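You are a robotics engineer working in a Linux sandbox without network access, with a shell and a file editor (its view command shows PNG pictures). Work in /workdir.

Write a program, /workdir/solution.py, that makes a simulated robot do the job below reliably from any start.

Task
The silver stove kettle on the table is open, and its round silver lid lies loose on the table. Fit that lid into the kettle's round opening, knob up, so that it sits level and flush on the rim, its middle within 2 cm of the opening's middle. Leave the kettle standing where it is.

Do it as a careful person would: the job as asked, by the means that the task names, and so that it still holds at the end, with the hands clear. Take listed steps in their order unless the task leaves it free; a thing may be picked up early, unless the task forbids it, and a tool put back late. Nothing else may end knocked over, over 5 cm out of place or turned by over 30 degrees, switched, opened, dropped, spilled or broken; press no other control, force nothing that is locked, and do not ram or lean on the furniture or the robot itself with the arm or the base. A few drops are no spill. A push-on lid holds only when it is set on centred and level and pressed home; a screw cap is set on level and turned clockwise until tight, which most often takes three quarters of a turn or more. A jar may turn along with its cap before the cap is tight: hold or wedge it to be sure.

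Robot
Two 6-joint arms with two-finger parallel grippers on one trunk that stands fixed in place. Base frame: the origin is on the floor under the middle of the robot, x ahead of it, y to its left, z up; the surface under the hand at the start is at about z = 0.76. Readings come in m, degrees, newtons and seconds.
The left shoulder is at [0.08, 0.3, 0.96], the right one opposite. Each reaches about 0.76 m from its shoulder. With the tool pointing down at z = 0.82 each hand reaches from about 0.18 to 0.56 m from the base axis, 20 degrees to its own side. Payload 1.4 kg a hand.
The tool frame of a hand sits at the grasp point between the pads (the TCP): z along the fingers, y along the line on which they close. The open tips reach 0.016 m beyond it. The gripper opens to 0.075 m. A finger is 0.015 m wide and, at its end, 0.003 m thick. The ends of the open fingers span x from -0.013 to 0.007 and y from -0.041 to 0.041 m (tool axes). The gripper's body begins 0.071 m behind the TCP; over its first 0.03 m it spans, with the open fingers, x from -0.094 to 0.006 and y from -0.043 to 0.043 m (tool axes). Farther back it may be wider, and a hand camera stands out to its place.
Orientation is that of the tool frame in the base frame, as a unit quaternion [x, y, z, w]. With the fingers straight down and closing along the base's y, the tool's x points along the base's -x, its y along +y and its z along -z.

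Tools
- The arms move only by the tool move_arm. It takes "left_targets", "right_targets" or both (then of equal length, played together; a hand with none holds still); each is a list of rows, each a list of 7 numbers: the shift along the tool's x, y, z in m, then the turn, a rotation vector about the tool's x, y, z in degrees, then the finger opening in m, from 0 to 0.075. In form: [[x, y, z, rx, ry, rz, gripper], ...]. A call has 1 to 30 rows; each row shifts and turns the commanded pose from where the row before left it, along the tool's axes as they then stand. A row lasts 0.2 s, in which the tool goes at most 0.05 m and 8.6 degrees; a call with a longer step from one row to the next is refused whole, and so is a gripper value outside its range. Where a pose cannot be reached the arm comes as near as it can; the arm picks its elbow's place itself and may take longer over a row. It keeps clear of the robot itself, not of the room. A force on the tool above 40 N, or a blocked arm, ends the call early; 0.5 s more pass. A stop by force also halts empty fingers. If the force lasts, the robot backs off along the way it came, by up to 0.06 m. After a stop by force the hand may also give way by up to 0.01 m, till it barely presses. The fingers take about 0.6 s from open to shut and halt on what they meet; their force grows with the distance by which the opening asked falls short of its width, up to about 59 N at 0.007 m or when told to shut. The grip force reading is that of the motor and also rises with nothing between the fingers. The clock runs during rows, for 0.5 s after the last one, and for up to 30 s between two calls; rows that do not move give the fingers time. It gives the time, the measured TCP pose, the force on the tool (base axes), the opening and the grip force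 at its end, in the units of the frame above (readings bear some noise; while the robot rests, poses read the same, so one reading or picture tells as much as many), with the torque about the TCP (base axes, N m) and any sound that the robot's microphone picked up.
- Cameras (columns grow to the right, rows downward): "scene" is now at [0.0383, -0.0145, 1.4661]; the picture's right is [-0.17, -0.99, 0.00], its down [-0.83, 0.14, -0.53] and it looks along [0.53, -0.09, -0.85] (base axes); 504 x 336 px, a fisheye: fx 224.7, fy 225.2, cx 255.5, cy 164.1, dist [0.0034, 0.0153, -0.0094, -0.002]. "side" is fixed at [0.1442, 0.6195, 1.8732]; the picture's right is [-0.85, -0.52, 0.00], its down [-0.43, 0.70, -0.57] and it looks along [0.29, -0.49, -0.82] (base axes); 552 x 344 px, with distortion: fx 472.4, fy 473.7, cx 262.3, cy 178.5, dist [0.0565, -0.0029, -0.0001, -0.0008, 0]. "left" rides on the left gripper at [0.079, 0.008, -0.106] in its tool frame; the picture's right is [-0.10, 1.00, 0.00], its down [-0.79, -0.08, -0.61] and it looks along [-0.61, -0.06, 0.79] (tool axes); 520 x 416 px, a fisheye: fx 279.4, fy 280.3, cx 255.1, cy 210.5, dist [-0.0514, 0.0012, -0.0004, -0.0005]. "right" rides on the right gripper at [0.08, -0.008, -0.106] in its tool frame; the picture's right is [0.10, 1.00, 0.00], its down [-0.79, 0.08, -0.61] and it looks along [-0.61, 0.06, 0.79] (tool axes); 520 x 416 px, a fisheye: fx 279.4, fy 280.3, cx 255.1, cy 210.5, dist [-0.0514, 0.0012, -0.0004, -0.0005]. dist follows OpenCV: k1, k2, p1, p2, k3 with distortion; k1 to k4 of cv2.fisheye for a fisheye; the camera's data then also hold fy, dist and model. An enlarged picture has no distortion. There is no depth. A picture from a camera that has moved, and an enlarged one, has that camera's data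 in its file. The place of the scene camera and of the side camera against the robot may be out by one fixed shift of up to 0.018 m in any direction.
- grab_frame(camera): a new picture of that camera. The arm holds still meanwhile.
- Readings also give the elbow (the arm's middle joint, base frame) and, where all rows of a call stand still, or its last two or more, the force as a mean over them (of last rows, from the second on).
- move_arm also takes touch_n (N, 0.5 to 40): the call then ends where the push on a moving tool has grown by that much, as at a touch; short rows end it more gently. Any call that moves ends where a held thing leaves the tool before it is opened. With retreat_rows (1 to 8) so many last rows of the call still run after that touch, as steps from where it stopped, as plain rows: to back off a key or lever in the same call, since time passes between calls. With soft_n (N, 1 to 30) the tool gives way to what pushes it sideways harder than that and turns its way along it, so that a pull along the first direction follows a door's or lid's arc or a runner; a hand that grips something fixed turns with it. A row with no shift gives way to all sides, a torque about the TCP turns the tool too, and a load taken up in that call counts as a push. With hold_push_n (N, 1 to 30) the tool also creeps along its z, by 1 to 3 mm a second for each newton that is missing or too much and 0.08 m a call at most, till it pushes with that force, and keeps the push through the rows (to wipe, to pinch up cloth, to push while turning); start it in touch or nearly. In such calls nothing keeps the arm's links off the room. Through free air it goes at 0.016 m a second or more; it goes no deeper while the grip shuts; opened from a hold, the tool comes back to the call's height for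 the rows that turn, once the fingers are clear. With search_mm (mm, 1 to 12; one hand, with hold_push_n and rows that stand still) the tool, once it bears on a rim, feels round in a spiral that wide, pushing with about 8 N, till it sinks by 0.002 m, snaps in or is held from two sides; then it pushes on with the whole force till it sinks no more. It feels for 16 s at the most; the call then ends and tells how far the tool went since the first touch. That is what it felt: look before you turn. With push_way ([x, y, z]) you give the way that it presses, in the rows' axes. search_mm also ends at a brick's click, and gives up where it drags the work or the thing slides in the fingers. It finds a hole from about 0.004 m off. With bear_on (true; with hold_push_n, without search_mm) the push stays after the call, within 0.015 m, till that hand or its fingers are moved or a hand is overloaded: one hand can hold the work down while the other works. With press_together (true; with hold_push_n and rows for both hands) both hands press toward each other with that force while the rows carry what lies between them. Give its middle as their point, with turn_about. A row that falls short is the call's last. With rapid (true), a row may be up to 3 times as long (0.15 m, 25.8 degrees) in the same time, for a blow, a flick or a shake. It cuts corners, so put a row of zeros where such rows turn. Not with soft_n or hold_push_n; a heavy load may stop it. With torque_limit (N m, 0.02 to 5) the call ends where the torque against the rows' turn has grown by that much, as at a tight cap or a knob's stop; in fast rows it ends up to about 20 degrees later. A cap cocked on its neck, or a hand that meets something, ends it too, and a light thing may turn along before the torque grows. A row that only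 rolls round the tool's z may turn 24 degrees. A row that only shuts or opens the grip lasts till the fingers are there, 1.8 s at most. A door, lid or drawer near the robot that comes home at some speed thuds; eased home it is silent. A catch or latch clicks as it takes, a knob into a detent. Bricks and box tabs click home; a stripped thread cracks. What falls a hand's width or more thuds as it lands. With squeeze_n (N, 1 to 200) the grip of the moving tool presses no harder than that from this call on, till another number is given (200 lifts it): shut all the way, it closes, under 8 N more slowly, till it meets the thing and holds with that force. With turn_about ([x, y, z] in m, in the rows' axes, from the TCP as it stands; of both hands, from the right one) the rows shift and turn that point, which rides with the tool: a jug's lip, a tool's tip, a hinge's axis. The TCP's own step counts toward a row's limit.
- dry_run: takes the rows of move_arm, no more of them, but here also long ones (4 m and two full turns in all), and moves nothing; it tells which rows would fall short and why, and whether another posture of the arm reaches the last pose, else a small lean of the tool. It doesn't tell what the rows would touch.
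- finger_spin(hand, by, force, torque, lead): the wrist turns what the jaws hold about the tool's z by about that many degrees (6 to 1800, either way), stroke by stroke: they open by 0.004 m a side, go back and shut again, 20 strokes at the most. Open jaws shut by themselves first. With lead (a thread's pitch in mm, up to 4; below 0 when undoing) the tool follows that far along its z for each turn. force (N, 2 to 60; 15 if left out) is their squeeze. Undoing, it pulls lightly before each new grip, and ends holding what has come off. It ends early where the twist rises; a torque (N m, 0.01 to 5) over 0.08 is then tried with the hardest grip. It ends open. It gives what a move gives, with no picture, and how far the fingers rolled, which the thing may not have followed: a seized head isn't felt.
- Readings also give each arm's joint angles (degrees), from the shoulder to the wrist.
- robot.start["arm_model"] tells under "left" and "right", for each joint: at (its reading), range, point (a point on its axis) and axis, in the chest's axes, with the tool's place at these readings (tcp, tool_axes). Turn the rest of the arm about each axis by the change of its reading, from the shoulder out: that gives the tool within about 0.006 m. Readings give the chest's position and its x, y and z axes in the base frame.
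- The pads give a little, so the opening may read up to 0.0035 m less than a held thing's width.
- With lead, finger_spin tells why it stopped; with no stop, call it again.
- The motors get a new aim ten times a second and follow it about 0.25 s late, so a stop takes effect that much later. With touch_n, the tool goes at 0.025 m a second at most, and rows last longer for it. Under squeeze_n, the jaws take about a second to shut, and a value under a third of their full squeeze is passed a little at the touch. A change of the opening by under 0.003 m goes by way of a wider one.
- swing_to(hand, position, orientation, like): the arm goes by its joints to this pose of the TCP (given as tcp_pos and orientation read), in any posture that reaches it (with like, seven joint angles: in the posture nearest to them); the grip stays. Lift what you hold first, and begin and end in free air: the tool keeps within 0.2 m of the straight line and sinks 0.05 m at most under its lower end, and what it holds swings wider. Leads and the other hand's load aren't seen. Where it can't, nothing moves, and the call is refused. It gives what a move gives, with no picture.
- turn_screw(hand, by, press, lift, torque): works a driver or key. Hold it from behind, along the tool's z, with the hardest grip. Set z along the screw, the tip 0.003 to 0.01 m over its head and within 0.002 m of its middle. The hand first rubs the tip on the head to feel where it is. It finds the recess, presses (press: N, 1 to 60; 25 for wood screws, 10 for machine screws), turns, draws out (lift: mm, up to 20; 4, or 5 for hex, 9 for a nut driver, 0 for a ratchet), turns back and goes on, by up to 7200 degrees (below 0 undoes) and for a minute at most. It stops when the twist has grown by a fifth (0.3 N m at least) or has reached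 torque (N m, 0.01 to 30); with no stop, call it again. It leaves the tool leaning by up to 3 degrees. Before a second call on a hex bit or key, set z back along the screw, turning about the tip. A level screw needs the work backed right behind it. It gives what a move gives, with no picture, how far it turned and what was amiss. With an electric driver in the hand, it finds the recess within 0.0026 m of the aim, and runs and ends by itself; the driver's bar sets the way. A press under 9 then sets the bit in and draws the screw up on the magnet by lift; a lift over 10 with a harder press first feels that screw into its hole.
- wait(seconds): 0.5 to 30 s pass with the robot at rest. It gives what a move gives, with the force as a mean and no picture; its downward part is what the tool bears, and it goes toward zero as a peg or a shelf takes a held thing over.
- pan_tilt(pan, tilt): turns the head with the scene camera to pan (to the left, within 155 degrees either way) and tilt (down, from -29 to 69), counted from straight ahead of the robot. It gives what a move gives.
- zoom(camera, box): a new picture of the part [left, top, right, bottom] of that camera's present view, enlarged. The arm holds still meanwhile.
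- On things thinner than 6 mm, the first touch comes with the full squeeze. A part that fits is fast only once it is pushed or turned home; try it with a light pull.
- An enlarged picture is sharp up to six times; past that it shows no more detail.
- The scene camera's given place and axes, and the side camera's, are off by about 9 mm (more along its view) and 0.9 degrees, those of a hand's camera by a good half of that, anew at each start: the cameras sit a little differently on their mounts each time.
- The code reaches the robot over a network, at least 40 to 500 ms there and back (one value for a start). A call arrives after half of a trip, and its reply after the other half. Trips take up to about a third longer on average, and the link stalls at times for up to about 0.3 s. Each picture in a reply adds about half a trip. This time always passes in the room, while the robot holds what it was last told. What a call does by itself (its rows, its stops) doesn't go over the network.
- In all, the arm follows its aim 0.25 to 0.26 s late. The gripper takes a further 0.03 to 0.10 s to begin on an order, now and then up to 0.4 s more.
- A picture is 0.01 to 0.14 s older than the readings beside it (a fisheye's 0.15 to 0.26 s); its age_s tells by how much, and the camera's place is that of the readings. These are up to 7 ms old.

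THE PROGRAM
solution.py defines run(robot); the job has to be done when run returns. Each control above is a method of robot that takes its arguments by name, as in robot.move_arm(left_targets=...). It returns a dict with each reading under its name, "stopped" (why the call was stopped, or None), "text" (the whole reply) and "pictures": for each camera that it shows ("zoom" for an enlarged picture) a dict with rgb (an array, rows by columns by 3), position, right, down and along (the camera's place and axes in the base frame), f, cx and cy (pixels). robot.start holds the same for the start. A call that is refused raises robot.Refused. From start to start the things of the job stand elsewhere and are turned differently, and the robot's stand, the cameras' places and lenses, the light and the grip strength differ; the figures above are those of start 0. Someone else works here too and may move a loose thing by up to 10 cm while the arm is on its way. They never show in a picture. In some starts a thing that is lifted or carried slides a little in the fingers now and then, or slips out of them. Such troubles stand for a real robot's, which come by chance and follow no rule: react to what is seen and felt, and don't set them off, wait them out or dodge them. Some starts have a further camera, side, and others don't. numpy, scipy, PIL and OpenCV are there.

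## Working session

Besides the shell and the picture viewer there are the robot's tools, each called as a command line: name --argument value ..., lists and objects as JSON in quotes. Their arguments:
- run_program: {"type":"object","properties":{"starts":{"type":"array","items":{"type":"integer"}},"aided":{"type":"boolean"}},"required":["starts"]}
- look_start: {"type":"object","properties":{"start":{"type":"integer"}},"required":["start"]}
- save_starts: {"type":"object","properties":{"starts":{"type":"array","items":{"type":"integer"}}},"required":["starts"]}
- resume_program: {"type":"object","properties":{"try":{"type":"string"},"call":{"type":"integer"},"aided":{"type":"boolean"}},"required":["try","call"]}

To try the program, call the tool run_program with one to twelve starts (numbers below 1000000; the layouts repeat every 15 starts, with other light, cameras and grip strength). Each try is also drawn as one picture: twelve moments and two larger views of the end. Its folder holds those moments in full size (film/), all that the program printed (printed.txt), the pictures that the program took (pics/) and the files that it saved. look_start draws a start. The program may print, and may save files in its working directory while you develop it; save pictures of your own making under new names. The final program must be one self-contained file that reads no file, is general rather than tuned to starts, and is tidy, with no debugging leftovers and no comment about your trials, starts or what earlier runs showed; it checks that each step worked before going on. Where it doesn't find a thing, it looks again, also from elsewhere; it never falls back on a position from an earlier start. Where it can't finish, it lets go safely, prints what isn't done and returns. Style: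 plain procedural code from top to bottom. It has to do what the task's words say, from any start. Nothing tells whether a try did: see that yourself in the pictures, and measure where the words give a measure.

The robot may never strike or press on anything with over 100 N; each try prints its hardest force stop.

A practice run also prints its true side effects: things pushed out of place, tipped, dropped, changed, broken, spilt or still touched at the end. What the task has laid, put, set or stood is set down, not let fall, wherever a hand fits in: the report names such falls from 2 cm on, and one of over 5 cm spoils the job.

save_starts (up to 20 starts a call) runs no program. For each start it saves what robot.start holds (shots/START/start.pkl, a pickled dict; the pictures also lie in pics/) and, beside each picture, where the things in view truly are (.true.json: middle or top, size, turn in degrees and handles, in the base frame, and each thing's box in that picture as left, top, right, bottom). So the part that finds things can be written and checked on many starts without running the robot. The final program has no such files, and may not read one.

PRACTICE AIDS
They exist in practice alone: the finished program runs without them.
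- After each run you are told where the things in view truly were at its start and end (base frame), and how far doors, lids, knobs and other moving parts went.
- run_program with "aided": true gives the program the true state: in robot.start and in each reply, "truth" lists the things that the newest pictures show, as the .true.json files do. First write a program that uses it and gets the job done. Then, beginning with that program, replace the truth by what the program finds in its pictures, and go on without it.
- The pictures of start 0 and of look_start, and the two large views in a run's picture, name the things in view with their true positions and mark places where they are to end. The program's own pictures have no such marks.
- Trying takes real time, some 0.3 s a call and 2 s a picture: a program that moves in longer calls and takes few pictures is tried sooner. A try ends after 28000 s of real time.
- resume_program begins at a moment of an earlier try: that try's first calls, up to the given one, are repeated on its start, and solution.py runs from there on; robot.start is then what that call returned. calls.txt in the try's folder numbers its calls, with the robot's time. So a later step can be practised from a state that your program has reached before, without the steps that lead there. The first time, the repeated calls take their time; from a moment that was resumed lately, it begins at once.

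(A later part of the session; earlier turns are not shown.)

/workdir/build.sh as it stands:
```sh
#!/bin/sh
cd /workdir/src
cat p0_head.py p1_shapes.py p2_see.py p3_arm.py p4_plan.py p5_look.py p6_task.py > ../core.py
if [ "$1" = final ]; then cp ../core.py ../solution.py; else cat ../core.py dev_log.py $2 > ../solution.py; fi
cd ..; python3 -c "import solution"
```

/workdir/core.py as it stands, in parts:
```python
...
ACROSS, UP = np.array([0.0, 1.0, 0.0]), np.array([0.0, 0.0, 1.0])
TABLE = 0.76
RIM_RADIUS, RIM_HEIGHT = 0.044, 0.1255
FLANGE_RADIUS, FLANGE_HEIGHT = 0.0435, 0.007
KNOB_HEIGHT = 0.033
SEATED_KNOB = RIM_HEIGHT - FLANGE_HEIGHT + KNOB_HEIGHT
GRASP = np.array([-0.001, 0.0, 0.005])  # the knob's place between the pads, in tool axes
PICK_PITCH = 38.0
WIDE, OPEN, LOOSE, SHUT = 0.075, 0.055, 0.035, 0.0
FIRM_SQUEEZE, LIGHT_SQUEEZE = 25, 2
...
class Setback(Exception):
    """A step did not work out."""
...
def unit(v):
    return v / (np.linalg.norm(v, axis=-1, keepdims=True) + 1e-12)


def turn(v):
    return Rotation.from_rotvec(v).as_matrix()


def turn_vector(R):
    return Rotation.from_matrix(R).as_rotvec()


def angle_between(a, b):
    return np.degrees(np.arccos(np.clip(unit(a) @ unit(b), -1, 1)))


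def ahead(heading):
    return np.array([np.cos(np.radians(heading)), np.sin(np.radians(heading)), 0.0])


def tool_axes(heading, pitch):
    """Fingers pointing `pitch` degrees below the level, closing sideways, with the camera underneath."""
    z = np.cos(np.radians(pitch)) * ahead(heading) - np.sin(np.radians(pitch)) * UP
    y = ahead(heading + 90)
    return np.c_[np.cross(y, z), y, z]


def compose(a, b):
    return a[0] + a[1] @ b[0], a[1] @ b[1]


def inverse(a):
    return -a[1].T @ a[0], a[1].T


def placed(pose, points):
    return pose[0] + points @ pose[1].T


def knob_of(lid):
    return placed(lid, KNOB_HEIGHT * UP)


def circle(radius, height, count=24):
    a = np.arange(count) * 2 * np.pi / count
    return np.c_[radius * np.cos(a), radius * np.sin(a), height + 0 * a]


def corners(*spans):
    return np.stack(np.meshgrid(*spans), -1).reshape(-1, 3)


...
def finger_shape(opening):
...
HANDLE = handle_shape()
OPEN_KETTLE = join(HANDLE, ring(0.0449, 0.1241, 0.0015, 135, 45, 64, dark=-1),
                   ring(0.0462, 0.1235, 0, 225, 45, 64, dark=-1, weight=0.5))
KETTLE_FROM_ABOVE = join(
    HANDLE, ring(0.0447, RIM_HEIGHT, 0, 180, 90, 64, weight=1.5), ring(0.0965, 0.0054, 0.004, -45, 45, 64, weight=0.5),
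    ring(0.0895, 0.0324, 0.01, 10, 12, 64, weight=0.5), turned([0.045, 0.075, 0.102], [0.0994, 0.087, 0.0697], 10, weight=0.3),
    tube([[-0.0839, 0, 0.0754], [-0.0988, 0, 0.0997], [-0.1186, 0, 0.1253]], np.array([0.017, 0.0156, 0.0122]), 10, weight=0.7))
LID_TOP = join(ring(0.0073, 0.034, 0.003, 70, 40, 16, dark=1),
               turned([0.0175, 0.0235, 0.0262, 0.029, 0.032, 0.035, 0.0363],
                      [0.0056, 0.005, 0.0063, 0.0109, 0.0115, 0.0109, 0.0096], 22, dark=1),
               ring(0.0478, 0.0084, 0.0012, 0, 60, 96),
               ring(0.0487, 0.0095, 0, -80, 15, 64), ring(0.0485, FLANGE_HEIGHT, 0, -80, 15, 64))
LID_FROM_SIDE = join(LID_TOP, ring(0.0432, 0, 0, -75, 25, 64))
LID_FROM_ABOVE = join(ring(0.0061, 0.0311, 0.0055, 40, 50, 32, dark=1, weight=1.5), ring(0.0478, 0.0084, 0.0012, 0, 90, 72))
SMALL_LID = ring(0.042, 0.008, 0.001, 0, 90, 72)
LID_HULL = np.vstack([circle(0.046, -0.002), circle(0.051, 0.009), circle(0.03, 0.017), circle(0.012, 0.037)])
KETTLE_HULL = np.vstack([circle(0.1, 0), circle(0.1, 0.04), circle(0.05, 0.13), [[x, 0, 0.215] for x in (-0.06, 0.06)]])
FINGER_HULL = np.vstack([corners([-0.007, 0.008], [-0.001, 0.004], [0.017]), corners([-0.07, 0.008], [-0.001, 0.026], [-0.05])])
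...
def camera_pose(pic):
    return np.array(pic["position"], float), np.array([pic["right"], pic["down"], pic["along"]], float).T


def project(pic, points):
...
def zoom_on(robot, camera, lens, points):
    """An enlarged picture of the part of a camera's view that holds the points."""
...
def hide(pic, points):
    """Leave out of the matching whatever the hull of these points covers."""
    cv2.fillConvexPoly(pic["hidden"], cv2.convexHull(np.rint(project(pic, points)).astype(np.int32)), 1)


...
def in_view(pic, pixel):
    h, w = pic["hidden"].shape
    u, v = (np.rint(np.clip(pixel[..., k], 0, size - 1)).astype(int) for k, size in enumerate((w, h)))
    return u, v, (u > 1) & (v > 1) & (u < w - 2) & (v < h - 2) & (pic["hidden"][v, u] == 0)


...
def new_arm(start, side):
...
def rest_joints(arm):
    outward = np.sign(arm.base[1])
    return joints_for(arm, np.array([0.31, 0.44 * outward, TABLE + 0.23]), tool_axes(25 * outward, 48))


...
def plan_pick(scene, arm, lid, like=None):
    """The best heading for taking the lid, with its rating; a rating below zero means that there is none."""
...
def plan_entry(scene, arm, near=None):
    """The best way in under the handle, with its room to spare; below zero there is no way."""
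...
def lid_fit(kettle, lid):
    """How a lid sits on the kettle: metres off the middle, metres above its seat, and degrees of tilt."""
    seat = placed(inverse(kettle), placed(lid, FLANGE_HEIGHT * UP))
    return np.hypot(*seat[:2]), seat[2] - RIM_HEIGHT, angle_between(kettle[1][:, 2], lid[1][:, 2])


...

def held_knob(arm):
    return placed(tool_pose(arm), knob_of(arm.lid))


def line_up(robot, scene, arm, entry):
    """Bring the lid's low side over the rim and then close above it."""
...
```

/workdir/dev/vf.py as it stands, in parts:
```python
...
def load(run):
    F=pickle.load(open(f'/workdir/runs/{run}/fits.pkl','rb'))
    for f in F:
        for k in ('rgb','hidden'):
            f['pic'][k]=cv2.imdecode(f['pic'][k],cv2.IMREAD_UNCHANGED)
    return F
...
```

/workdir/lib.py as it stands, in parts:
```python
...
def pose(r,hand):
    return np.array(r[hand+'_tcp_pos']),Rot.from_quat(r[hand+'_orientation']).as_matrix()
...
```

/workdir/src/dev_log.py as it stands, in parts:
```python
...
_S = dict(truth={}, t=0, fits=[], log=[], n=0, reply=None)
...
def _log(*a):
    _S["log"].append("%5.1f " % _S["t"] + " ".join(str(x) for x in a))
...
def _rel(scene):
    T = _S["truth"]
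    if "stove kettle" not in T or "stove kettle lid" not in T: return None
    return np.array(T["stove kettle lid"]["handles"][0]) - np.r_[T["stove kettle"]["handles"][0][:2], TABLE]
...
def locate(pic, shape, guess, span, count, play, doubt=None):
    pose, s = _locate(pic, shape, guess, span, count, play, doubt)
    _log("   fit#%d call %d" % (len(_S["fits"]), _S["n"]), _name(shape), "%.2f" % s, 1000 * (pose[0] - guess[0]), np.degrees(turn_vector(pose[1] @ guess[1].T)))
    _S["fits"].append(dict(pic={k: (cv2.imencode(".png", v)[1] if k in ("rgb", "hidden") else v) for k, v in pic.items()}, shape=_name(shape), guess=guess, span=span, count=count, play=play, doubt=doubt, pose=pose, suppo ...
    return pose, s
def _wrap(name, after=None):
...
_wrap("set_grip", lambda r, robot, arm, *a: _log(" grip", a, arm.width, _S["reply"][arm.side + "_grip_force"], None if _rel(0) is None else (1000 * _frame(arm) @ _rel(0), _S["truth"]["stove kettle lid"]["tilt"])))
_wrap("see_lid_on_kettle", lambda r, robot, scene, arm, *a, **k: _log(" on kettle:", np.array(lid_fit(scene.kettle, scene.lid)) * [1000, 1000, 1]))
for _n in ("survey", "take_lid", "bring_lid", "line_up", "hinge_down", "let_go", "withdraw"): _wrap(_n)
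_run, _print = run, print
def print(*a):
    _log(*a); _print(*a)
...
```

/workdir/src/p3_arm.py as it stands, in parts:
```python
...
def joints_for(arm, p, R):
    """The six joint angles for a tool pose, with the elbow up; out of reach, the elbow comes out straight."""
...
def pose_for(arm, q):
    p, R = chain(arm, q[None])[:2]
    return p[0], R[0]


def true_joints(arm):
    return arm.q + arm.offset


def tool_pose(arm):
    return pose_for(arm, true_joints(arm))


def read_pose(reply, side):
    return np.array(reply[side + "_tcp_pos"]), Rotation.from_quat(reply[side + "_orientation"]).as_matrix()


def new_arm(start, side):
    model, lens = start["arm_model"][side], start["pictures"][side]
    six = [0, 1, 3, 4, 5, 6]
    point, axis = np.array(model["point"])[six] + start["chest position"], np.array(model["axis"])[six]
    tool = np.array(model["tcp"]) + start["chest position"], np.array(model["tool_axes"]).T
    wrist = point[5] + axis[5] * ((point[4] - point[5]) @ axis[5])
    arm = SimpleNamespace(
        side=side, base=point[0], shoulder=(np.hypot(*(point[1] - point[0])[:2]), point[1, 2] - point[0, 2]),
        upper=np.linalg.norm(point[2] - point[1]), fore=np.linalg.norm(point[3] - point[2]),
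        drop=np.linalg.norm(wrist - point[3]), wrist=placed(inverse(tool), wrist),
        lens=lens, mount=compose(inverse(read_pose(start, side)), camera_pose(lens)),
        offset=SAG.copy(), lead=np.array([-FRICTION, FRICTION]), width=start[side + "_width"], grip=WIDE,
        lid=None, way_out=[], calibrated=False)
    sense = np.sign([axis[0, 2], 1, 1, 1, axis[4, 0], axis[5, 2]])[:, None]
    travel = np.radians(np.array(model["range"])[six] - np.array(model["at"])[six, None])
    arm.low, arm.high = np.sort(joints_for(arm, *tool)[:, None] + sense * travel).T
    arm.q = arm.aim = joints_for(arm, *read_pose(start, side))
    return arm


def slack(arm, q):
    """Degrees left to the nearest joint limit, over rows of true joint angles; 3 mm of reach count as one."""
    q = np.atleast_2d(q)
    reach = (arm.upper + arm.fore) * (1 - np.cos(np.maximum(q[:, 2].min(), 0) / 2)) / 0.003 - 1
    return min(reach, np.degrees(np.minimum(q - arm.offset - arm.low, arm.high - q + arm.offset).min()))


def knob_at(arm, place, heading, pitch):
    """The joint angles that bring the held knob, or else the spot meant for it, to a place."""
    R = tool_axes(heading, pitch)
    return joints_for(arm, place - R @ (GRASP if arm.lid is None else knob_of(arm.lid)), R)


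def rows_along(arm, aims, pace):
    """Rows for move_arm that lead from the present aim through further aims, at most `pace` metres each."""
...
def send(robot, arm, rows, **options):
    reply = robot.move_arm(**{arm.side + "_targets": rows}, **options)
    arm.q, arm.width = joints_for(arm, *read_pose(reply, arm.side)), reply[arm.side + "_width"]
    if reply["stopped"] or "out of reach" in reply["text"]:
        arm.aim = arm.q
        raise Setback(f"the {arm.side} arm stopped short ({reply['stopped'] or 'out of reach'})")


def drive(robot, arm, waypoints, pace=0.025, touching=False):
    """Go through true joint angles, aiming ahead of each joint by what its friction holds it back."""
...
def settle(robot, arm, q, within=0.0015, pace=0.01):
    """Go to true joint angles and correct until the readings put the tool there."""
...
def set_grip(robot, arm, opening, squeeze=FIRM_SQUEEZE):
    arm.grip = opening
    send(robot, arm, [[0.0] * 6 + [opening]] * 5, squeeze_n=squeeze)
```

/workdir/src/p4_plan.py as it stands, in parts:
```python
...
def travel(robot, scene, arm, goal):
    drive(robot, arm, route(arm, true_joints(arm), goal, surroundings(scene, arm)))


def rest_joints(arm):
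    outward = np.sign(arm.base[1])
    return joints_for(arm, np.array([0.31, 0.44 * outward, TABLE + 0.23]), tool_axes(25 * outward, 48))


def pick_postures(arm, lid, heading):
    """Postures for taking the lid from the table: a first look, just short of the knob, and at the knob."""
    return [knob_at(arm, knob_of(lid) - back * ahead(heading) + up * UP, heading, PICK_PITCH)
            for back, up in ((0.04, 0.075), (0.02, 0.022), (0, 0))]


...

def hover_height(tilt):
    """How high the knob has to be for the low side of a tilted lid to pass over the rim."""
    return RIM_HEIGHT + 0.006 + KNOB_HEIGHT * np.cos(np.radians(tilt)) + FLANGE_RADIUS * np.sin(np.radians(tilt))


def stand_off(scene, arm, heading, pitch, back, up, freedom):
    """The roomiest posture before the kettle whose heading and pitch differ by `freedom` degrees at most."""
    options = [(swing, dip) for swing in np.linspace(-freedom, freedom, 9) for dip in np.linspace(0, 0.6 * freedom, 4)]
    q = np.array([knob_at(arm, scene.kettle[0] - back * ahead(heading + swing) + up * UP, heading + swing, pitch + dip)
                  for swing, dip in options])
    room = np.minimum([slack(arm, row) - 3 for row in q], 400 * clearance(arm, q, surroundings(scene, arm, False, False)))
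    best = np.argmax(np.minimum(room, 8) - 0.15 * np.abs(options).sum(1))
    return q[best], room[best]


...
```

```bash
cd /workdir; cat dev/b1.py | head -40; grep -h "on table" runs/0*/log.txt 2>/dev/null | head -0; cat > dev/b2.py <<'E'
import sys, pickle, json, numpy as np
sys.path.insert(0,'/workdir')
import core as C
from types import SimpleNamespace
rng=np.random.default_rng(1)
tot=np.zeros(4)
for s in range(15):
    st=pickle.load(open(f'shots/{s}/start.pkl','rb'))
    T={}
    for cam in ('scene','side','left','right'):
        try:
            for t in json.load(open(f'shots/{s}/pics/000_{cam}.true.json'))['things']: T[t['name']]=t
        except FileNotFoundError: pass
    arms={k:C.new_arm(st,k) for k in ('left','right')}
    for a in arms.values(): a.q=C.rest_joints(a)-a.offset
    k=T['stove kettle']; K=(np.r_[k['handles'][0][:2],C.TABLE],C.turn(np.radians(k['yaw'])*C.UP))
    others=[np.r_[T['teapot lid']['centre'][:2],C.TABLE]] if 'teapot lid' in T else []
    L0=np.r_[T['stove kettle lid']['centre'][:2],C.TABLE]
    sc=SimpleNamespace(arms=arms,kettle=K,others=others,lid=(L0,np.eye(3)),wall=0)
    def wall(): sc.wall=max([K[0][0]+0.11]+[p[0]+0.05 for p in others]+[sc.lid[0][0]+0.07])
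    wall(); ent={n:C.plan_entry(sc,a).room for n,a in arms.items()}
    cnt=np.zeros(4); bad=[]
    for _ in range(40):
        p=L0+rng.uniform(0.04,0.1)*C.ahead(rng.uniform(0,360))
        if np.linalg.norm(p-K[0])<0.155 or any(np.linalg.norm(p-o)<0.1 for o in others): continue
        sc.lid=(p,np.eye(3)); wall()
        C.PICK_PITCH=38; r={n:C.plan_pick(sc,a,sc.lid)[0] for n,a in arms.items()}
        if any(r[n]>0 and ent[n]>0 for n in arms): cnt[0]+=1
        elif max(r.values())>0: cnt[1]+=1; bad.append(('h',p[:2].round(2).tolist()))
        else:
            C.PICK_PITCH=65; r={n:C.plan_pick(sc,a,sc.lid)[0] for n,a in arms.items()}
            cnt[2 if max(r.values())>0 else 3]+=1; bad.append(('s' if max(r.values())>0 else 'x',p[:2].round(2).tolist()))
    C.PICK_PITCH=38
    print(s,'K',K[0][:2],'L',L0[:2],{n:round(v,1) for n,v in ent.items()},cnt,bad[:3]); tot+=cnt
print(tot)
E
python3 dev/b2.py
```

```text
import pickle,json,glob,time,sys
exec(open('../src/p0_head.py').read()+'''
def camera_pose(pic):
    return np.array(pic["position"], float), np.array([pic["right"], pic["down"], pic["along"]], float).T
'''+open('../src/p3_arm.py').read()+open('../src/p4_plan.py').read())
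np.set_printoptions(linewidth=200,suppress=True,precision=3)
def layout(s):
    st=pickle.load(open('../shots/%d/start.pkl'%s,'rb')); T={}
    for f in glob.glob('../shots/%d/pics/*.true.json'%s):
        for t in json.load(open(f))['things']: T[t['name']]=t
    arms={h:new_arm(st,h) for h in('left','right')}
    for a in arms.values(): a.q=a.aim=rest_joints(a)-a.offset
    K=T['stove kettle']; L=T['stove kettle lid']
    sc=SimpleNamespace(arms=arms,kettle=(np.r_[K['handles'][0][:2],TABLE],turn(np.radians(K['yaw'])*UP)),lid=(np.r_[L['handles'][0][:2],TABLE],np.eye(3)),others=[np.r_[T['teapot lid']['centre'][:2],TABLE]] if 'teapot lid' in T else [])
    sc.wall=max([sc.kettle[0][0]+0.11]+[o[0]+0.05 for o in sc.others]); return sc,K['yaw']
if __name__=='__main__':
  for s in range(15):
    sc,yaw=layout(s); print(s,sc.kettle[0][:2],yaw,sc.lid[0][:2])
    for h,a in sc.arms.items():
        if 0: print(a.wrist,a.shoulder,a.base,np.degrees(a.low),np.degrees(a.high),slack(a,rest_joints(a)))
        t=time.time(); room,hd=plan_pick(sc,a,sc.lid); e=plan_entry(sc,a); o='   %s pick %.0f h%d | entry room %.0f h%.0f skew %.0f p%d merit %.2f'%(h[0],room,hd,e.room,e.heading,(e.heading-yaw)%180-90,e.pitch,e.merit)
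        if min(room,e.room)>0:
            try:
                q=pick_postures(a,sc.lid,hd); r1=route(a,rest_joints(a),q[0],surroundings(sc,a))
                a.lid=compose(inverse(pose_for(a,q[2])),sc.lid)
                r2=route(a,q[0],e.look,surroundings(sc,a)); a.lid=None
                o+=' routes %s %s'%([pose_for(a,x)[0].round(2).tolist() for x in r1[:-1]],[pose_for(a,x)[0].round(2).tolist() for x in r2[:-1]])
            except Setback as x: o+=' FAIL '+str(x); a.lid=None
        print(o,'%.1fs'%(time.time()-t))
0 K [0.636 0.185] L [ 0.558 -0.102] {'left': np.float64(2.8), 'right': np.float64(3.2)} [40.  0.  0.  0.] []
1 K [0.544 0.194] L [ 0.399 -0.033] {'left': np.float64(7.2), 'right': np.float64(13.6)} [40.  0.  0.  0.] []
2 K [0.59  0.076] L [ 0.423 -0.201] {'left': np.float64(13.6), 'right': np.float64(13.6)} [39.  0.  0.  0.] []
3 K [ 0.513 -0.004] L [ 0.426 -0.263] {'left': np.float64(12.2), 'right': np.float64(13.6)} [40.  0.  0.  0.] []
4 K [0.495 0.168] L [ 0.42  -0.054] {'left': np.float64(4.1), 'right': np.float64(13.6)} [40.  0.  0.  0.] []
5 K [0.477 0.073] L [ 0.464 -0.192] {'left': np.float64(13.6), 'right': np.float64(8.0)} [40.  0.  0.  0.] []
6 K [0.498 0.278] L [ 0.589 -0.074] {'left': np.float64(9.0), 'right': np.float64(8.3)} [35.  0.  0.  0.] []
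7 K [0.463 0.296] L [0.462 0.064] {'left': np.float64(7.3), 'right': np.float64(0.3)} [37.  0.  0.  0.] []
8 K [0.543 0.209] L [0.415 0.027] {'left': np.float64(6.8), 'right': np.float64(7.9)} [37.  0.  0.  0.] []
9 K [0.534 0.234] L [ 0.503 -0.072] {'left': np.float64(12.9), 'right': np.float64(-4.0)} [40.  0.  0.  0.] []
10 K [0.455 0.193] L [ 0.442 -0.105] {'left': np.float64(8.4), 'right': np.float64(7.7)} [40.  0.  0.  0.] []
11 K [0.571 0.282] L [0.506 0.077] {'left': np.float64(4.2), 'right': np.float64(-2.0)} [30.  0.  0.  0.] []
12 K [0.565 0.116] L [ 0.365 -0.18 ] {'left': np.float64(4.0), 'right': np.float64(13.6)} [40.  0.  0.  0.] []
13 K [0.501 0.277] L [ 0.513 -0.02 ] {'left': np.float64(2.8), 'right': np.float64(8.0)} [40.  0.  0.  0.] []
14 K [0.588 0.19 ] L [ 0.444 -0.003] {'left': np.float64(4.4), 'right': np.float64(7.4)} [39.  0.  0.  0.] []
[577.   0.   0.   0.]
```

```bash
cd /workdir; grep -rh -i "out of reach" runs/*/printed.txt runs/*/log.txt 2>/dev/null | cut -c1-400 | sort | uniq -c | sort -rn | head -5; cat runs/018_start2/printed.txt | head
```

```text
      2     raise Setback(f"the {arm.side} arm stopped short ({reply['stopped'] or 'out of reach'})")
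      1 left hand out of reach, approached as far as the arm can: row 4 (row 4: joint 4 at its end (1 is at the shoulder); short by 0.037 m and 0.0 degrees)
      1   t 9.9 [0.3258, 0.4205, 1.1252] [-1.4, -5.6, -4.7] 0.0749 0.1 [-48.1, -3.4, 0.0, 84.1, 87.1, 32.5, -74.8] None ['left hand out of reach, approached as far as the arm can: row 10 (row 10: joint 4 at its end (1 is at the shoulder); short by 0.008 m and 3.0 degrees)']
      1   t 9.7 [0.3262, 0.4209, 1.127] [-1.0, -6.3, -5.5] 0.0749 0.1 [-48.1, -3.3, 0.0, 83.6, 87.1, 32.5, -74.1] None ['left hand out of reach, approached as far as the arm can: row 10 (row 10: joint 4 at its end (1 is at the shoulder); short by 0.008 m and 3.0 degrees)']
      1   t 9.6 [0.3245, 0.4216, 1.1268] [1.0, -0.7, -0.7] 0.075 0.1 [-48.4, -3.6, 0.0, 83.8, 87.2, 32.7, -73.8] None ['left hand out of reach, approached as far as the arm can: row 10 (row 10: joint 4 at its end (1 is at the shoulder); short by 0.009 m and 4.0 degrees)']
hand sees (np.float64(0.007157198956530907), np.float64(0.0059847510714753915), np.float64(8.958494566219995))
on kettle (np.float64(0.01120473318596901), np.float64(0.0035212537641440833), np.float64(12.740751208870911))
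```

```bash
cd /workdir; cp -r src src_v1; cat > src/p5_look.py <<'E'
# ---------------------------------------------------------------- looking

def standing(pose):
    """The nearest pose that stands upright on the table."""
    return np.r_[pose[0][:2], TABLE], turn(np.arctan2(pose[1][1, 0], pose[1][0, 0]) * UP)


def grown(points, margin):
    return (points[:, None] + corners(*[[-margin, margin]] * 3)).reshape(-1, 3)


def is_coloured(pic, lid):
    """Whether a lid is much redder than the table round it, as earthenware is and steel is not."""
    redness = []
    for radius in (0.028, 0.075):
        u, v, _ = in_view(pic, project(pic, placed(lid, circle(radius, 0.01, 40))))
        red, _, blue = np.median(pic["rgb"][v, u], 0) + 5
        redness.append(red / blue)
    return redness[0] > 1.3 * redness[1]


def find_kettle(robot, lens, wide, middle):
    rough, _ = locate(wide, KETTLE_FROM_ABOVE, middle, [0.24, 0.42, 0, 0, 0, 180], 50000, 0.012,
                      [1, 1, 0.01, 0.6, 0.6, 360])
    close = zoom_on(robot, "scene", lens, grown(placed(rough, KETTLE_HULL), 0.03))
    fits = [locate(close, KETTLE_FROM_ABOVE, (rough[0], turn(half * np.pi * UP) @ rough[1]),
                   [0.015, 0.015, 0.015, 1.5, 1.5, 6], 1000, 0.004) for half in (0, 1)]
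    kettle, support = max(fits, key=lambda fit: fit[1])
    return kettle if support > 0.45 else None


def find_lids(robot, scene, lens, wide, middle):
    """Note the steel lid, if it lies on the table, and any other lid as a thing to keep clear of."""
    scene.lid, scene.others = None, []
    for shape in (LID_FROM_ABOVE, SMALL_LID, LID_FROM_ABOVE):
        if shape is LID_FROM_ABOVE and scene.lid is not None:
            continue
        lid, support = locate(wide, shape, middle, [0.28, 0.45, 0, 0, 0, 0], 30000, 0.005, [1, 1, 0.005, 0.6, 0.6, 0.6])
        hide(wide, placed(lid, LID_HULL))
        if support > 0.3 and is_coloured(wide, lid):
            scene.others.append(standing(lid)[0])
        elif support > 0.4 and shape is LID_FROM_ABOVE:
            close = zoom_on(robot, "scene", lens, grown(placed(lid, LID_HULL), 0.03))
            lid, support = locate(close, shape, lid, [0.015, 0.015, 0.01, 2, 2, 0.1], 1500, 0.003)
            scene.lid = standing(lid) if support > 0.55 else None


def survey(robot, scene, lid_wanted):
    """Find the kettle and the lids with the head's camera, turning the head elsewhere while one is missing."""
    found = False
    for pan, tilt, leftward in ((2, 55, 0), (22, 58, 0.2), (-20, 58, -0.2), (2, 62, 0)):
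        robot.pan_tilt(pan=pan, tilt=tilt)
        lens = robot.grab_frame(camera="scene")["pictures"]["scene"]
        lens, middle = dict(lens, pose=camera_pose(lens)), np.array([0.54, 0.03 + leftward, TABLE])
        wide = zoom_on(robot, "scene", lens, middle + corners([-0.26, 0, 0.26], [-0.44, 0, 0.44], [0]))
        kettle = find_kettle(robot, lens, wide, (middle, np.eye(3)))
        if kettle is None:
            continue
        found, scene.kettle = True, standing(kettle)
        hide(wide, placed(kettle, KETTLE_HULL))
        find_lids(robot, scene, lens, wide, (np.r_[middle[:2], kettle[0][2]], np.eye(3)))
        if scene.lid is not None or not lid_wanted:
            break
    if not found:
        raise Setback("the head's camera does not find the kettle")
    lids = scene.others + ([] if scene.lid is None else [scene.lid[0] + 0.02 * ahead(0)])
    scene.wall = max([scene.kettle[0][0] + 0.11] + [place[0] + 0.05 for place in lids])


def hand_picture(robot, arm, points, fingers=True):
    """What a hand's camera sees of some points, placed where the hand is believed to be."""
    tool = tool_pose(arm)
    pic = zoom_on(robot, arm.side, dict(arm.lens, pose=compose(tool, arm.mount)), points)
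    for s in (-1, 1) * fingers:
        hide(pic, placed(tool, (FINGER_HULL + arm.width / 2 * ACROSS) * [1, s, 1]))
    return pic


def calibrate_camera(robot, arm):
    """Learn from its own fingertips how a hand's camera sits on the hand, against other backgrounds if need be."""
    for dip in (0, -15, 15):
        if dip:
            drive(robot, arm, [rest_joints(arm, dip)])
        tool = tool_pose(arm)
        pic = hand_picture(robot, arm, placed(tool, corners([0.01], [-0.058, 0.058], [-0.02, 0.035])), fingers=False)
        seen, support = locate(pic, finger_shape(arm.width), tool, [0.013] * 3 + [0] * 3, 5000, 0.002,
                               [0.005] * 3 + [0.5] * 3)
        if support > 0.55:
            arm.mount, arm.calibrated = compose(inverse(seen), pic["pose"]), True
            return
    raise Setback(f"the {arm.side} camera does not make out its fingers")


def reconcile(arm, expected, seen, doubt):
    """Share the gap between where a thing was expected and where it is seen between the thing, which may be
    off by `doubt`, and the arm's joints, which are never quite where they read. Gives the thing's pose."""
    q, relative = true_joints(arm), compose(inverse(tool_pose(arm)), seen)
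    poses = [compose(pose_for(arm, q + step), relative) for step in 1e-3 * np.eye(6)] + [expected]
    gaps = np.array([np.r_[p - seen[0], turn_vector(R @ seen[1].T)] for p, R in poses])
    A, play = gaps[:6].T / 1e-3, np.radians(1.5) ** 2
    doubt = doubt * np.repeat([1, np.pi / 180], 3)
    arm.offset = arm.offset + play * A.T @ np.linalg.solve(play * A @ A.T + np.diag(doubt ** 2), gaps[6])
    return compose(tool_pose(arm), relative)


def see_lid_on_table(robot, scene, arm, near):
    """Update the lid's place from the hand's camera, searching ever wider. Gives how far off it was."""
    expected = scene.lid
    searches = ((0.012, 0.008, 3, 2000, 0.003), (0.04, 0.025, 6, 12000, 0.004), (0.13, 0.02, 4, 50000, 0.005))
    for reach, height, tilt, count, play in searches[0 if near else 1:]:
        region = np.vstack([circle(0.05 + reach, z) for z in (-height, 0.037 + height)])
        pic = hand_picture(robot, arm, expected[0] + region)
        seen, support = locate(pic, LID_FROM_SIDE, expected, [reach, reach, height, tilt, tilt, 0.1], count, play)
        if support > 0.5 and not is_coloured(pic, seen):
            scene.lid = reconcile(arm, standing(expected), seen, [0.1, 0.1, 0.001, 0.5, 0.5, 90])
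            return np.linalg.norm(knob_of(seen) - knob_of(expected))
    raise Setback("the lid is not where it was")


def see_lid_in_hand(robot, arm):
    """Measure how the lid sits between the fingers."""
    tool = tool_pose(arm)
    expected = compose(tool, arm.lid)
    pic = hand_picture(robot, arm, grown(placed(expected, LID_HULL), 0.012))
    for reach, tilt, count, enough in ((0.006, 6, 1500, 0.65), (0.02, 35, 30000, 0.5)):
        seen, support = locate(pic, LID_FROM_SIDE, expected, [reach] * 3 + [tilt, tilt, 0.1], count, 0.003)
        if support > enough:
            arm.lid = compose(inverse(tool), seen)
            return
    raise Setback("the lid is not made out between the fingers")


def see_kettle(robot, scene, arm, shape, near=True):
    """Measure how the hand stands to the kettle, searching ever wider. Gives the picture and the pose in it."""
    searches = (([0.012] * 3 + [1.5] * 3, 1500, 0.003, [0.001, 0.001, 0.001, 0.2, 0.2, 0.2]),
                ([0.045] * 3 + [6, 6, 8], 25000, 0.005, [0.015, 0.015, 0.001, 0.3, 0.3, 1]))
    for span, count, play, doubt in searches[0 if near else 1:]:
        region = placed(scene.kettle, corners([-0.07, 0.07], [0], [0.115, 0.225]))
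        pic = hand_picture(robot, arm, grown(region, 0.6 * span[0] + 0.005))
        if arm.lid is not None:
            hide(pic, placed(compose(tool_pose(arm), arm.lid), LID_HULL))
        seen, support = locate(pic, shape, scene.kettle, span, count, play)
        if support > 0.55:
            scene.kettle = reconcile(arm, standing(scene.kettle), seen, doubt)
            return pic, seen
    raise Setback("the kettle is not where it was")


def see_lid_on_kettle(robot, scene, arm):
    """The pose, in the kettle's axes, of the lid that lies on it."""
    pic, kettle = see_kettle(robot, scene, arm, HANDLE)
    seated = placed(kettle, (RIM_HEIGHT - FLANGE_HEIGHT) * UP), kettle[1]
    fits = [locate(pic, LID_TOP, seated, span, count, 0.003) for span, count in
            (([0.003, 0.003, 0.003, 2, 2, 0.1], 500), ([0.02, 0.02, 0.015, 20, 20, 0.1], 20000))]
    lid, support = max(fits, key=lambda fit: fit[1])
    if support < 0.5:
        raise Setback("the lid is seen neither on the table nor on the kettle")
    return compose(inverse(kettle), lid)


E
cat > src/p6_task.py <<'E'
# ---------------------------------------------------------------- the steps of the job

def back_out(robot, arm):
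    """Leave a narrow place by the way that the hand came in."""
    while arm.way_out:
        drive(robot, arm, [arm.way_out.pop()], pace=0.015)


def withdraw(robot, scene, arm):
    back_out(robot, arm)
    if scene.kettle is not None and np.abs(true_joints(arm) - rest_joints(arm)).max() > 0.1:
        travel(robot, scene, arm, rest_joints(arm))


def choose_arm(scene):
    """The arm with the best way to the seat among those that reach the lid."""
    options = []
    for arm in scene.arms.values():
        merit = max(plan_entry(scene, arm).merit, -50)
        if scene.lid is not None:
            room = plan_pick(scene, arm, scene.lid)[0]
            merit -= 100 if room < 0 else np.exp(-room / 3) + 0.2 * abs(scene.lid[0][1] - arm.base[1])
        options.append((merit, arm))
    return max(options, key=lambda option: option[0])[1]


def close_on_knob(robot, arm, lid):
    """Grip the knob. The pads draw it to their middle and set it square to themselves."""
    lid, opening = compose(inverse(tool_pose(arm)), lid), arm.grip
    set_grip(robot, arm, SHUT)
    if not 0.017 < arm.width < 0.027:
        set_grip(robot, arm, opening)
        raise Setback("the fingers missed the knob")
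    axis = unit(lid[1][:, 2] * [1, 0, 1])
    arm.lid = knob_of(lid) * [1, 0, 1] - KNOB_HEIGHT * axis, np.c_[np.cross(ACROSS, axis), ACROSS, axis]


def take_lid(robot, scene, arm):
    """Close in on the knob in three stages, with a look at each, and lift the lid."""
    set_grip(robot, arm, OPEN)
    stage, heading = 0, None
    for _ in range(14):
        if stage == 0:
            room, heading = plan_pick(scene, arm, scene.lid, heading)
            if room < 0:
                raise Setback(f"the lid lies out of the {arm.side} arm's reach")
        postures = pick_postures(arm, scene.lid, heading)
        if stage == 0:
            travel(robot, scene, arm, postures[0])
        else:
            arm.way_out = postures[:1]
            settle(robot, arm, postures[stage], within=0.004 if stage == 1 else 0.0015)
        moved = see_lid_on_table(robot, scene, arm, near=stage > 0)
        miss = placed(inverse(tool_pose(arm)), knob_of(scene.lid)) - GRASP
        if moved > (0.045, 0.012, 0.008)[stage]:
            back_out(robot, arm)
            stage = 0
        elif stage < 2:
            stage += 1
        elif np.abs(miss * [1, 0.6, 1]).max() < 0.0025:
            close_on_knob(robot, arm, scene.lid)
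            scene.lid, (p, R) = None, tool_pose(arm)
            drive(robot, arm, [joints_for(arm, p + 0.035 * UP, R)], pace=0.008)
            arm.way_out = []
            see_lid_in_hand(robot, arm)
            return
    raise Setback("the fingers do not get round the knob")


def is_well_held(arm):
    """Whether the lid sits in the fingers so that it can pass under the handle and hinge down."""
    pitch = np.degrees(np.arctan2(-arm.lid[1][2, 2], -arm.lid[1][0, 2]))
    return -16 < pitch - PICK_PITCH < 6 and np.abs(knob_of(arm.lid) - GRASP).max() < 0.007


def put_down(robot, scene, arm):
    """Set the held lid on a free spot of the table, where both arms reach it if that can be."""
    options = []
    for place in corners(np.arange(0.36, 0.53, 0.04), np.arange(-0.28, 0.29, 0.07), [TABLE]):
        gap = min([np.linalg.norm(place - scene.kettle[0]) - 0.15] + [np.linalg.norm(place - p) - 0.1 for p in scene.others])
        if gap > 0.03:
            plans = {side: plan_pick(scene, scene.arms[side], (place, np.eye(3))) for side in scene.arms}
            room, heading = plans[arm.side]
            options.append((min(room, 5) + 0.1 * min(plan[0] for plan in plans.values()) + 5 * min(gap, 0.1), place, heading))
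    _, place, heading = max(options, key=lambda option: option[0])
    postures = pick_postures(arm, (place, np.eye(3)), heading)
    travel(robot, scene, arm, postures[0])
    arm.way_out = postures[:2]
    for height in np.arange(0.06, 0.014, -0.005):
        if height < 0.052 and arm.squeeze != LIGHT_SQUEEZE:
            set_grip(robot, arm, SHUT, LIGHT_SQUEEZE)
        drive(robot, arm, [knob_at(arm, place + height * UP, heading, PICK_PITCH)], pace=0.008, touching=True)
        if held_knob(arm)[2] > TABLE + height + 0.012:
            break
    let_go(robot, arm, OPEN)
    back_out(robot, arm)


def let_go(robot, arm, opening):
    """Take the push off the hand, and open it."""
    rows, _ = rows_along(arm, [arm.q], 0.005)
    arm.aim, arm.lid = arm.q, None
    send(robot, arm, rows)
    set_grip(robot, arm, opening, arm.squeeze)


def approach_kettle(robot, scene, arm):
    """Go before the kettle and measure it from there. Gives the way in under the handle."""
    entry = plan_entry(scene, arm)
    for near in (False, True):
        if entry.room < 0:
            break
        if near:
            settle(robot, arm, entry.look, within=0.004)
        else:
            travel(robot, scene, arm, entry.look)
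        if arm.lid is not None and not near:
            see_lid_in_hand(robot, arm)
        see_kettle(robot, scene, arm, HANDLE if arm.lid is None else OPEN_KETTLE, near)
        entry = plan_entry(scene, arm, entry.heading)
    if entry.room < 0:
        raise Setback(f"the {arm.side} arm has no way in under the handle")
    return entry


def lid_slope(arm, entry):
    """The held lid's tilt on the way in, in degrees, and the level direction toward its high side."""
    axis = tool_axes(entry.heading, entry.pitch) @ arm.lid[1][:, 2]
    return angle_between(axis, UP), -unit(axis * [1, 1, 0])


def hinged_knob(scene, tilt, uphill):
    """Where the knob is when the lid's low side rests on the rim, with its flange drawn against the rim."""
    c, s, stem = np.cos(np.radians(tilt)), np.sin(np.radians(tilt)), KNOB_HEIGHT - FLANGE_HEIGHT
    return (placed(scene.kettle, RIM_HEIGHT * UP) + (FLANGE_RADIUS * c - stem * s - RIM_RADIUS - 0.002) * uphill
            + (FLANGE_RADIUS * s + stem * c) * UP)


def hover(robot, scene, arm, entry, gap, within):
    """Hold the lid `gap` above the place where its low side is to land, and check that by the camera."""
    for attempt in range(6):
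        goal = hinged_knob(scene, *lid_slope(arm, entry)) + gap * UP
        settle(robot, arm, knob_at(arm, goal, entry.heading, entry.pitch), within=0.7 * within, pace=0.006)
        see_kettle(robot, scene, arm, HANDLE)
        miss = held_knob(arm) - hinged_knob(scene, *lid_slope(arm, entry)) - gap * UP
        if np.linalg.norm(miss * [1, 1, 0.4]) < within + 0.0003 * attempt:
            return
    raise Setback("the lid does not line up with the opening")


def carry_in(robot, scene, arm, entry):
    """Bring the tilted lid in under the handle."""
    arm.way_out = [entry.look]
    settle(robot, arm, entry.before, within=0.003)
    see_kettle(robot, scene, arm, HANDLE)
    arm.way_out.append(entry.before)
    hover(robot, scene, arm, entry, 0.014, 0.004)
    arm.way_out.append(true_joints(arm))
    see_lid_in_hand(robot, arm)
    if not is_well_held(arm):
        raise Setback("the lid has slid in the fingers")


def nudge(robot, scene, arm, entry, place):
    drive(robot, arm, [knob_at(arm, place, entry.heading, entry.pitch)], pace=0.003, touching=True)
    see_kettle(robot, scene, arm, HANDLE)


def hinge_down(robot, scene, arm, entry):
    """Ease the knob down its arc round the lid's low side, leading it only a little beyond where it has got."""
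    tilt, uphill = lid_slope(arm, entry)
    tilts, press, reached = np.arange(tilt, -1, -1), 0.003, -1
    while press < 0.012:
        arc = np.array([hinged_knob(scene, t, uphill) for t in tilts])
        nearest = np.argmin(np.linalg.norm(arc - held_knob(arm), axis=1))
        if tilts[nearest] < 5:
            return
        press, reached = press + 0.002 * (nearest <= reached), max(nearest, reached)
        lead = np.interp(tilts[nearest + 3], [10, 22], [-0.001, 0.002])
        nudge(robot, scene, arm, entry, arc[nearest + 3] + lead * uphill - press * UP)


def ease_home(robot, scene, arm, entry):
    """Press lightly, and feel round the middle of the opening until the lid has sunk into it."""
    for on, aside in ((-2, 0), (-1, 0), (-3, 1.5), (-1, 2), (1, 0), (-1, -2), (-3, -1.5), (-1, 0)):
        seat = placed(scene.kettle, SEATED_KNOB * UP)
        if held_knob(arm)[2] < seat[2]:
            return
        shift = 0.001 * (on * ahead(entry.heading) + aside * ahead(entry.heading + 90))
        nudge(robot, scene, arm, entry, seat + shift - 0.005 * UP)


def way_to_knob(arm, entry, knob):
    """Postures that lead the fingers in under the handle to the knob of a lid on the kettle."""
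    return [knob_at(arm, knob - back * ahead(entry.heading) + up * UP, entry.heading, entry.pitch)
            for back, up in ((0.04, 0.01), (0.02, 0.004), (0, 0))]


def seat_lid(robot, scene, arm, entry):
    """Set the lid's low side on the rim, let the lid hinge down in a light grip, let go and back out."""
    hover(robot, scene, arm, entry, 0.006 + max(0.003 - 0.0005 * lid_slope(arm, entry)[0], 0), 0.0015)
    try:
        landing = hinged_knob(scene, *lid_slope(arm, entry)) - 0.002 * UP
        drive(robot, arm, [knob_at(arm, landing, entry.heading, entry.pitch)], pace=0.003, touching=True)
        set_grip(robot, arm, SHUT, LIGHT_SQUEEZE)
        hinge_down(robot, scene, arm, entry)
        ease_home(robot, scene, arm, entry)
    finally:
        if arm.lid is not None:
            arm.way_out = [entry.look, entry.before] + way_to_knob(arm, entry, held_knob(arm) + 0.002 * UP)[:2]
            let_go(robot, arm, LOOSE)
    back_out(robot, arm)


def take_lid_again(robot, scene, arm, entry, lid):
    """Take hold of a lid that lies askew on the kettle, given in the kettle's axes, and lift it free."""
    set_grip(robot, arm, LOOSE + 0.007)
    arm.way_out = [entry.look]
    settle(robot, arm, entry.before, within=0.003)
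    arm.way_out.append(entry.before)
    for stage, within in ((0, 0.003), (1, 0.002), (2, 0.0015), (2, 0.001)):
        see_kettle(robot, scene, arm, HANDLE)
        way = way_to_knob(arm, entry, knob_of(compose(scene.kettle, lid)))
        arm.way_out[2:] = way[:stage]
        settle(robot, arm, way[stage], within, pace=0.006)
    see_kettle(robot, scene, arm, HANDLE)
    close_on_knob(robot, arm, compose(scene.kettle, lid))
    lifted = knob_at(arm, held_knob(arm) + 0.012 * UP, entry.heading, entry.pitch)
    drive(robot, arm, [lifted], pace=0.004)
    arm.way_out[2:] = [lifted]


def is_flush(lid):
    """Whether a lid, given in the kettle's axes, lies level in the opening with its edge on the rim."""
    seat = placed(lid, FLANGE_HEIGHT * UP)
    return np.hypot(*seat[:2]) < 0.006 and seat[2] < RIM_HEIGHT + 0.0028 and angle_between(lid[1][:, 2], UP) < 7


def fit_lid(robot, scene):
    """Do the job from whatever state things are in."""
    for arm in scene.arms.values():
        withdraw(robot, scene, arm)
    holder = next((arm for arm in scene.arms.values() if arm.lid is not None), None)
    survey(robot, scene, lid_wanted=holder is None)
    arm = holder or choose_arm(scene)
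    if not arm.calibrated:
        calibrate_camera(robot, arm)
    if holder is None and scene.lid is not None:
        take_lid(robot, scene, arm)
    if arm.lid is not None and not (is_well_held(arm) and plan_entry(scene, arm).room > 0):
        put_down(robot, scene, arm)
        raise Setback("the lid has to be taken up anew")
    entry = approach_kettle(robot, scene, arm)
    if arm.lid is not None:
        if not is_well_held(arm):
            raise Setback("the lid has slid in the fingers")
        carry_in(robot, scene, arm, entry)
        seat_lid(robot, scene, arm, entry)
    for _ in range(3):
        lid = see_lid_on_kettle(robot, scene, arm)
        if is_flush(lid):
            return
        take_lid_again(robot, scene, arm, entry, lid)
        seat_lid(robot, scene, arm, entry)
    raise Setback("the lid does not lie flush yet")


def run(robot):
    arms = {side: new_arm(robot.start, side) for side in ("left", "right")}
    scene = SimpleNamespace(arms=arms, kettle=None, lid=None, others=[], wall=None)
    done, reason = False, None
    for _ in range(8):
        try:
            fit_lid(robot, scene)
            done = True
            break
        except (Setback, robot.Refused) as trouble:
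            reason = trouble
            print("Setback:", trouble)
    for arm in arms.values():
        try:
            back_out(robot, arm)
            if arm.lid is not None:
                put_down(robot, scene, arm)
            withdraw(robot, scene, arm)
        except (Setback, robot.Refused) as trouble:
            print(f"The {arm.side} arm is not back at rest:", trouble)
    print("Done: the lid sits flush on the kettle." if done else f"Not done: the lid is not fitted, as {reason}.")
E
python3 - <<'E'
s=open('/workdir/src/p3_arm.py').read()
s=s.replace('''        lid=None, way_out=[], calibrated=False)''','''        squeeze=FIRM_SQUEEZE, lid=None, calibrated=False)''')
s=s.replace('''    arm.q = arm.aim = joints_for(arm, *read_pose(start, side))
    return arm
''','''    arm.q = arm.aim = joints_for(arm, *read_pose(start, side))
    p, R = tool_pose(arm)
    arm.way_out = [rest_joints(arm)] + [joints_for(arm, p + shift, R) for shift in ([-0.125, 0, 0.09], [-0.05, 0, 0.06])]
    return arm


def rest_joints(arm, dip=0):
    """A posture with the hand raised and aside, where the head's camera sees past it."""
    outward = np.sign(arm.base[1])
    return joints_for(arm, np.array([0.31, 0.44 * outward, TABLE + 0.23]), tool_axes(25 * outward, 48 + dip))
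''')
s=s.replace('''def knob_at(arm''','''def held_knob(arm):
    return placed(tool_pose(arm), knob_of(arm.lid))


def knob_at(arm''')
s=s.replace('''    if reply["stopped"] or "out of reach" in reply["text"]:
        arm.aim = arm.q
        raise Setback(f"the {arm.side} arm stopped short ({reply['stopped'] or 'out of reach'})")
''','''    stop = reply["stopped"] or ("out of reach" if "out of reach" in reply["text"] else "")
    if stop:
        arm.aim = arm.q
    if arm.lid is not None and (arm.width < 0.008 or "left the tool" in stop):
        arm.lid = None
        raise Setback("the lid slipped out of the fingers")
    if stop:
        raise Setback(f"the {arm.side} arm stopped short ({stop})")
''')
s=s.replace('''    arm.grip = opening
''','''    arm.grip, arm.squeeze = opening, squeeze
''')
open('/workdir/src/p3_arm.py','w').write(s)
s=open('/workdir/src/p4_plan.py').read()
a=s.index('def rest_joints'); b=s.index('def pick_postures'); s=s[:a]+s[b:]
a=s.index('def hover_height'); b=s.index('def stand_off'); s=s[:a]+s[b:]
open('/workdir/src/p4_plan.py','w').write(s)
s=open('/workdir/src/dev_log.py').read()
s=s.replace('''_wrap("see_lid_on_kettle", lambda r, robot, scene, arm, *a, **k: _log(" on kettle:", np.array(lid_fit(scene.kettle, scene.lid)) * [1000, 1000, 1]))''','''_wrap("see_lid_on_kettle", lambda r, robot, scene, arm, *a, **k: _log(" on kettle: seat", 1000 * (placed(r, FLANGE_HEIGHT * UP) - RIM_HEIGHT * UP), "tilt %.1f" % angle_between(r[1][:, 2], UP), "flush", is_flush(r), "knob seen", 1000 * scene.kettle[1] @ knob_of(r), "true", None if _rel(0) is None else (1000 * _rel(0), _S["truth"]["stove kettle lid"]["tilt"])))''')
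s=s.replace('''("survey", "take_lid", "bring_lid", "line_up", "hinge_down", "let_go", "withdraw")''','''("fit_lid", "survey", "take_lid", "approach_kettle", "carry_in", "seat_lid", "hinge_down", "ease_home", "let_go", "take_lid_again", "put_down")''')
open('/workdir/src/dev_log.py','w').write(s)
E
./build.sh
```

```text
(no output)
```

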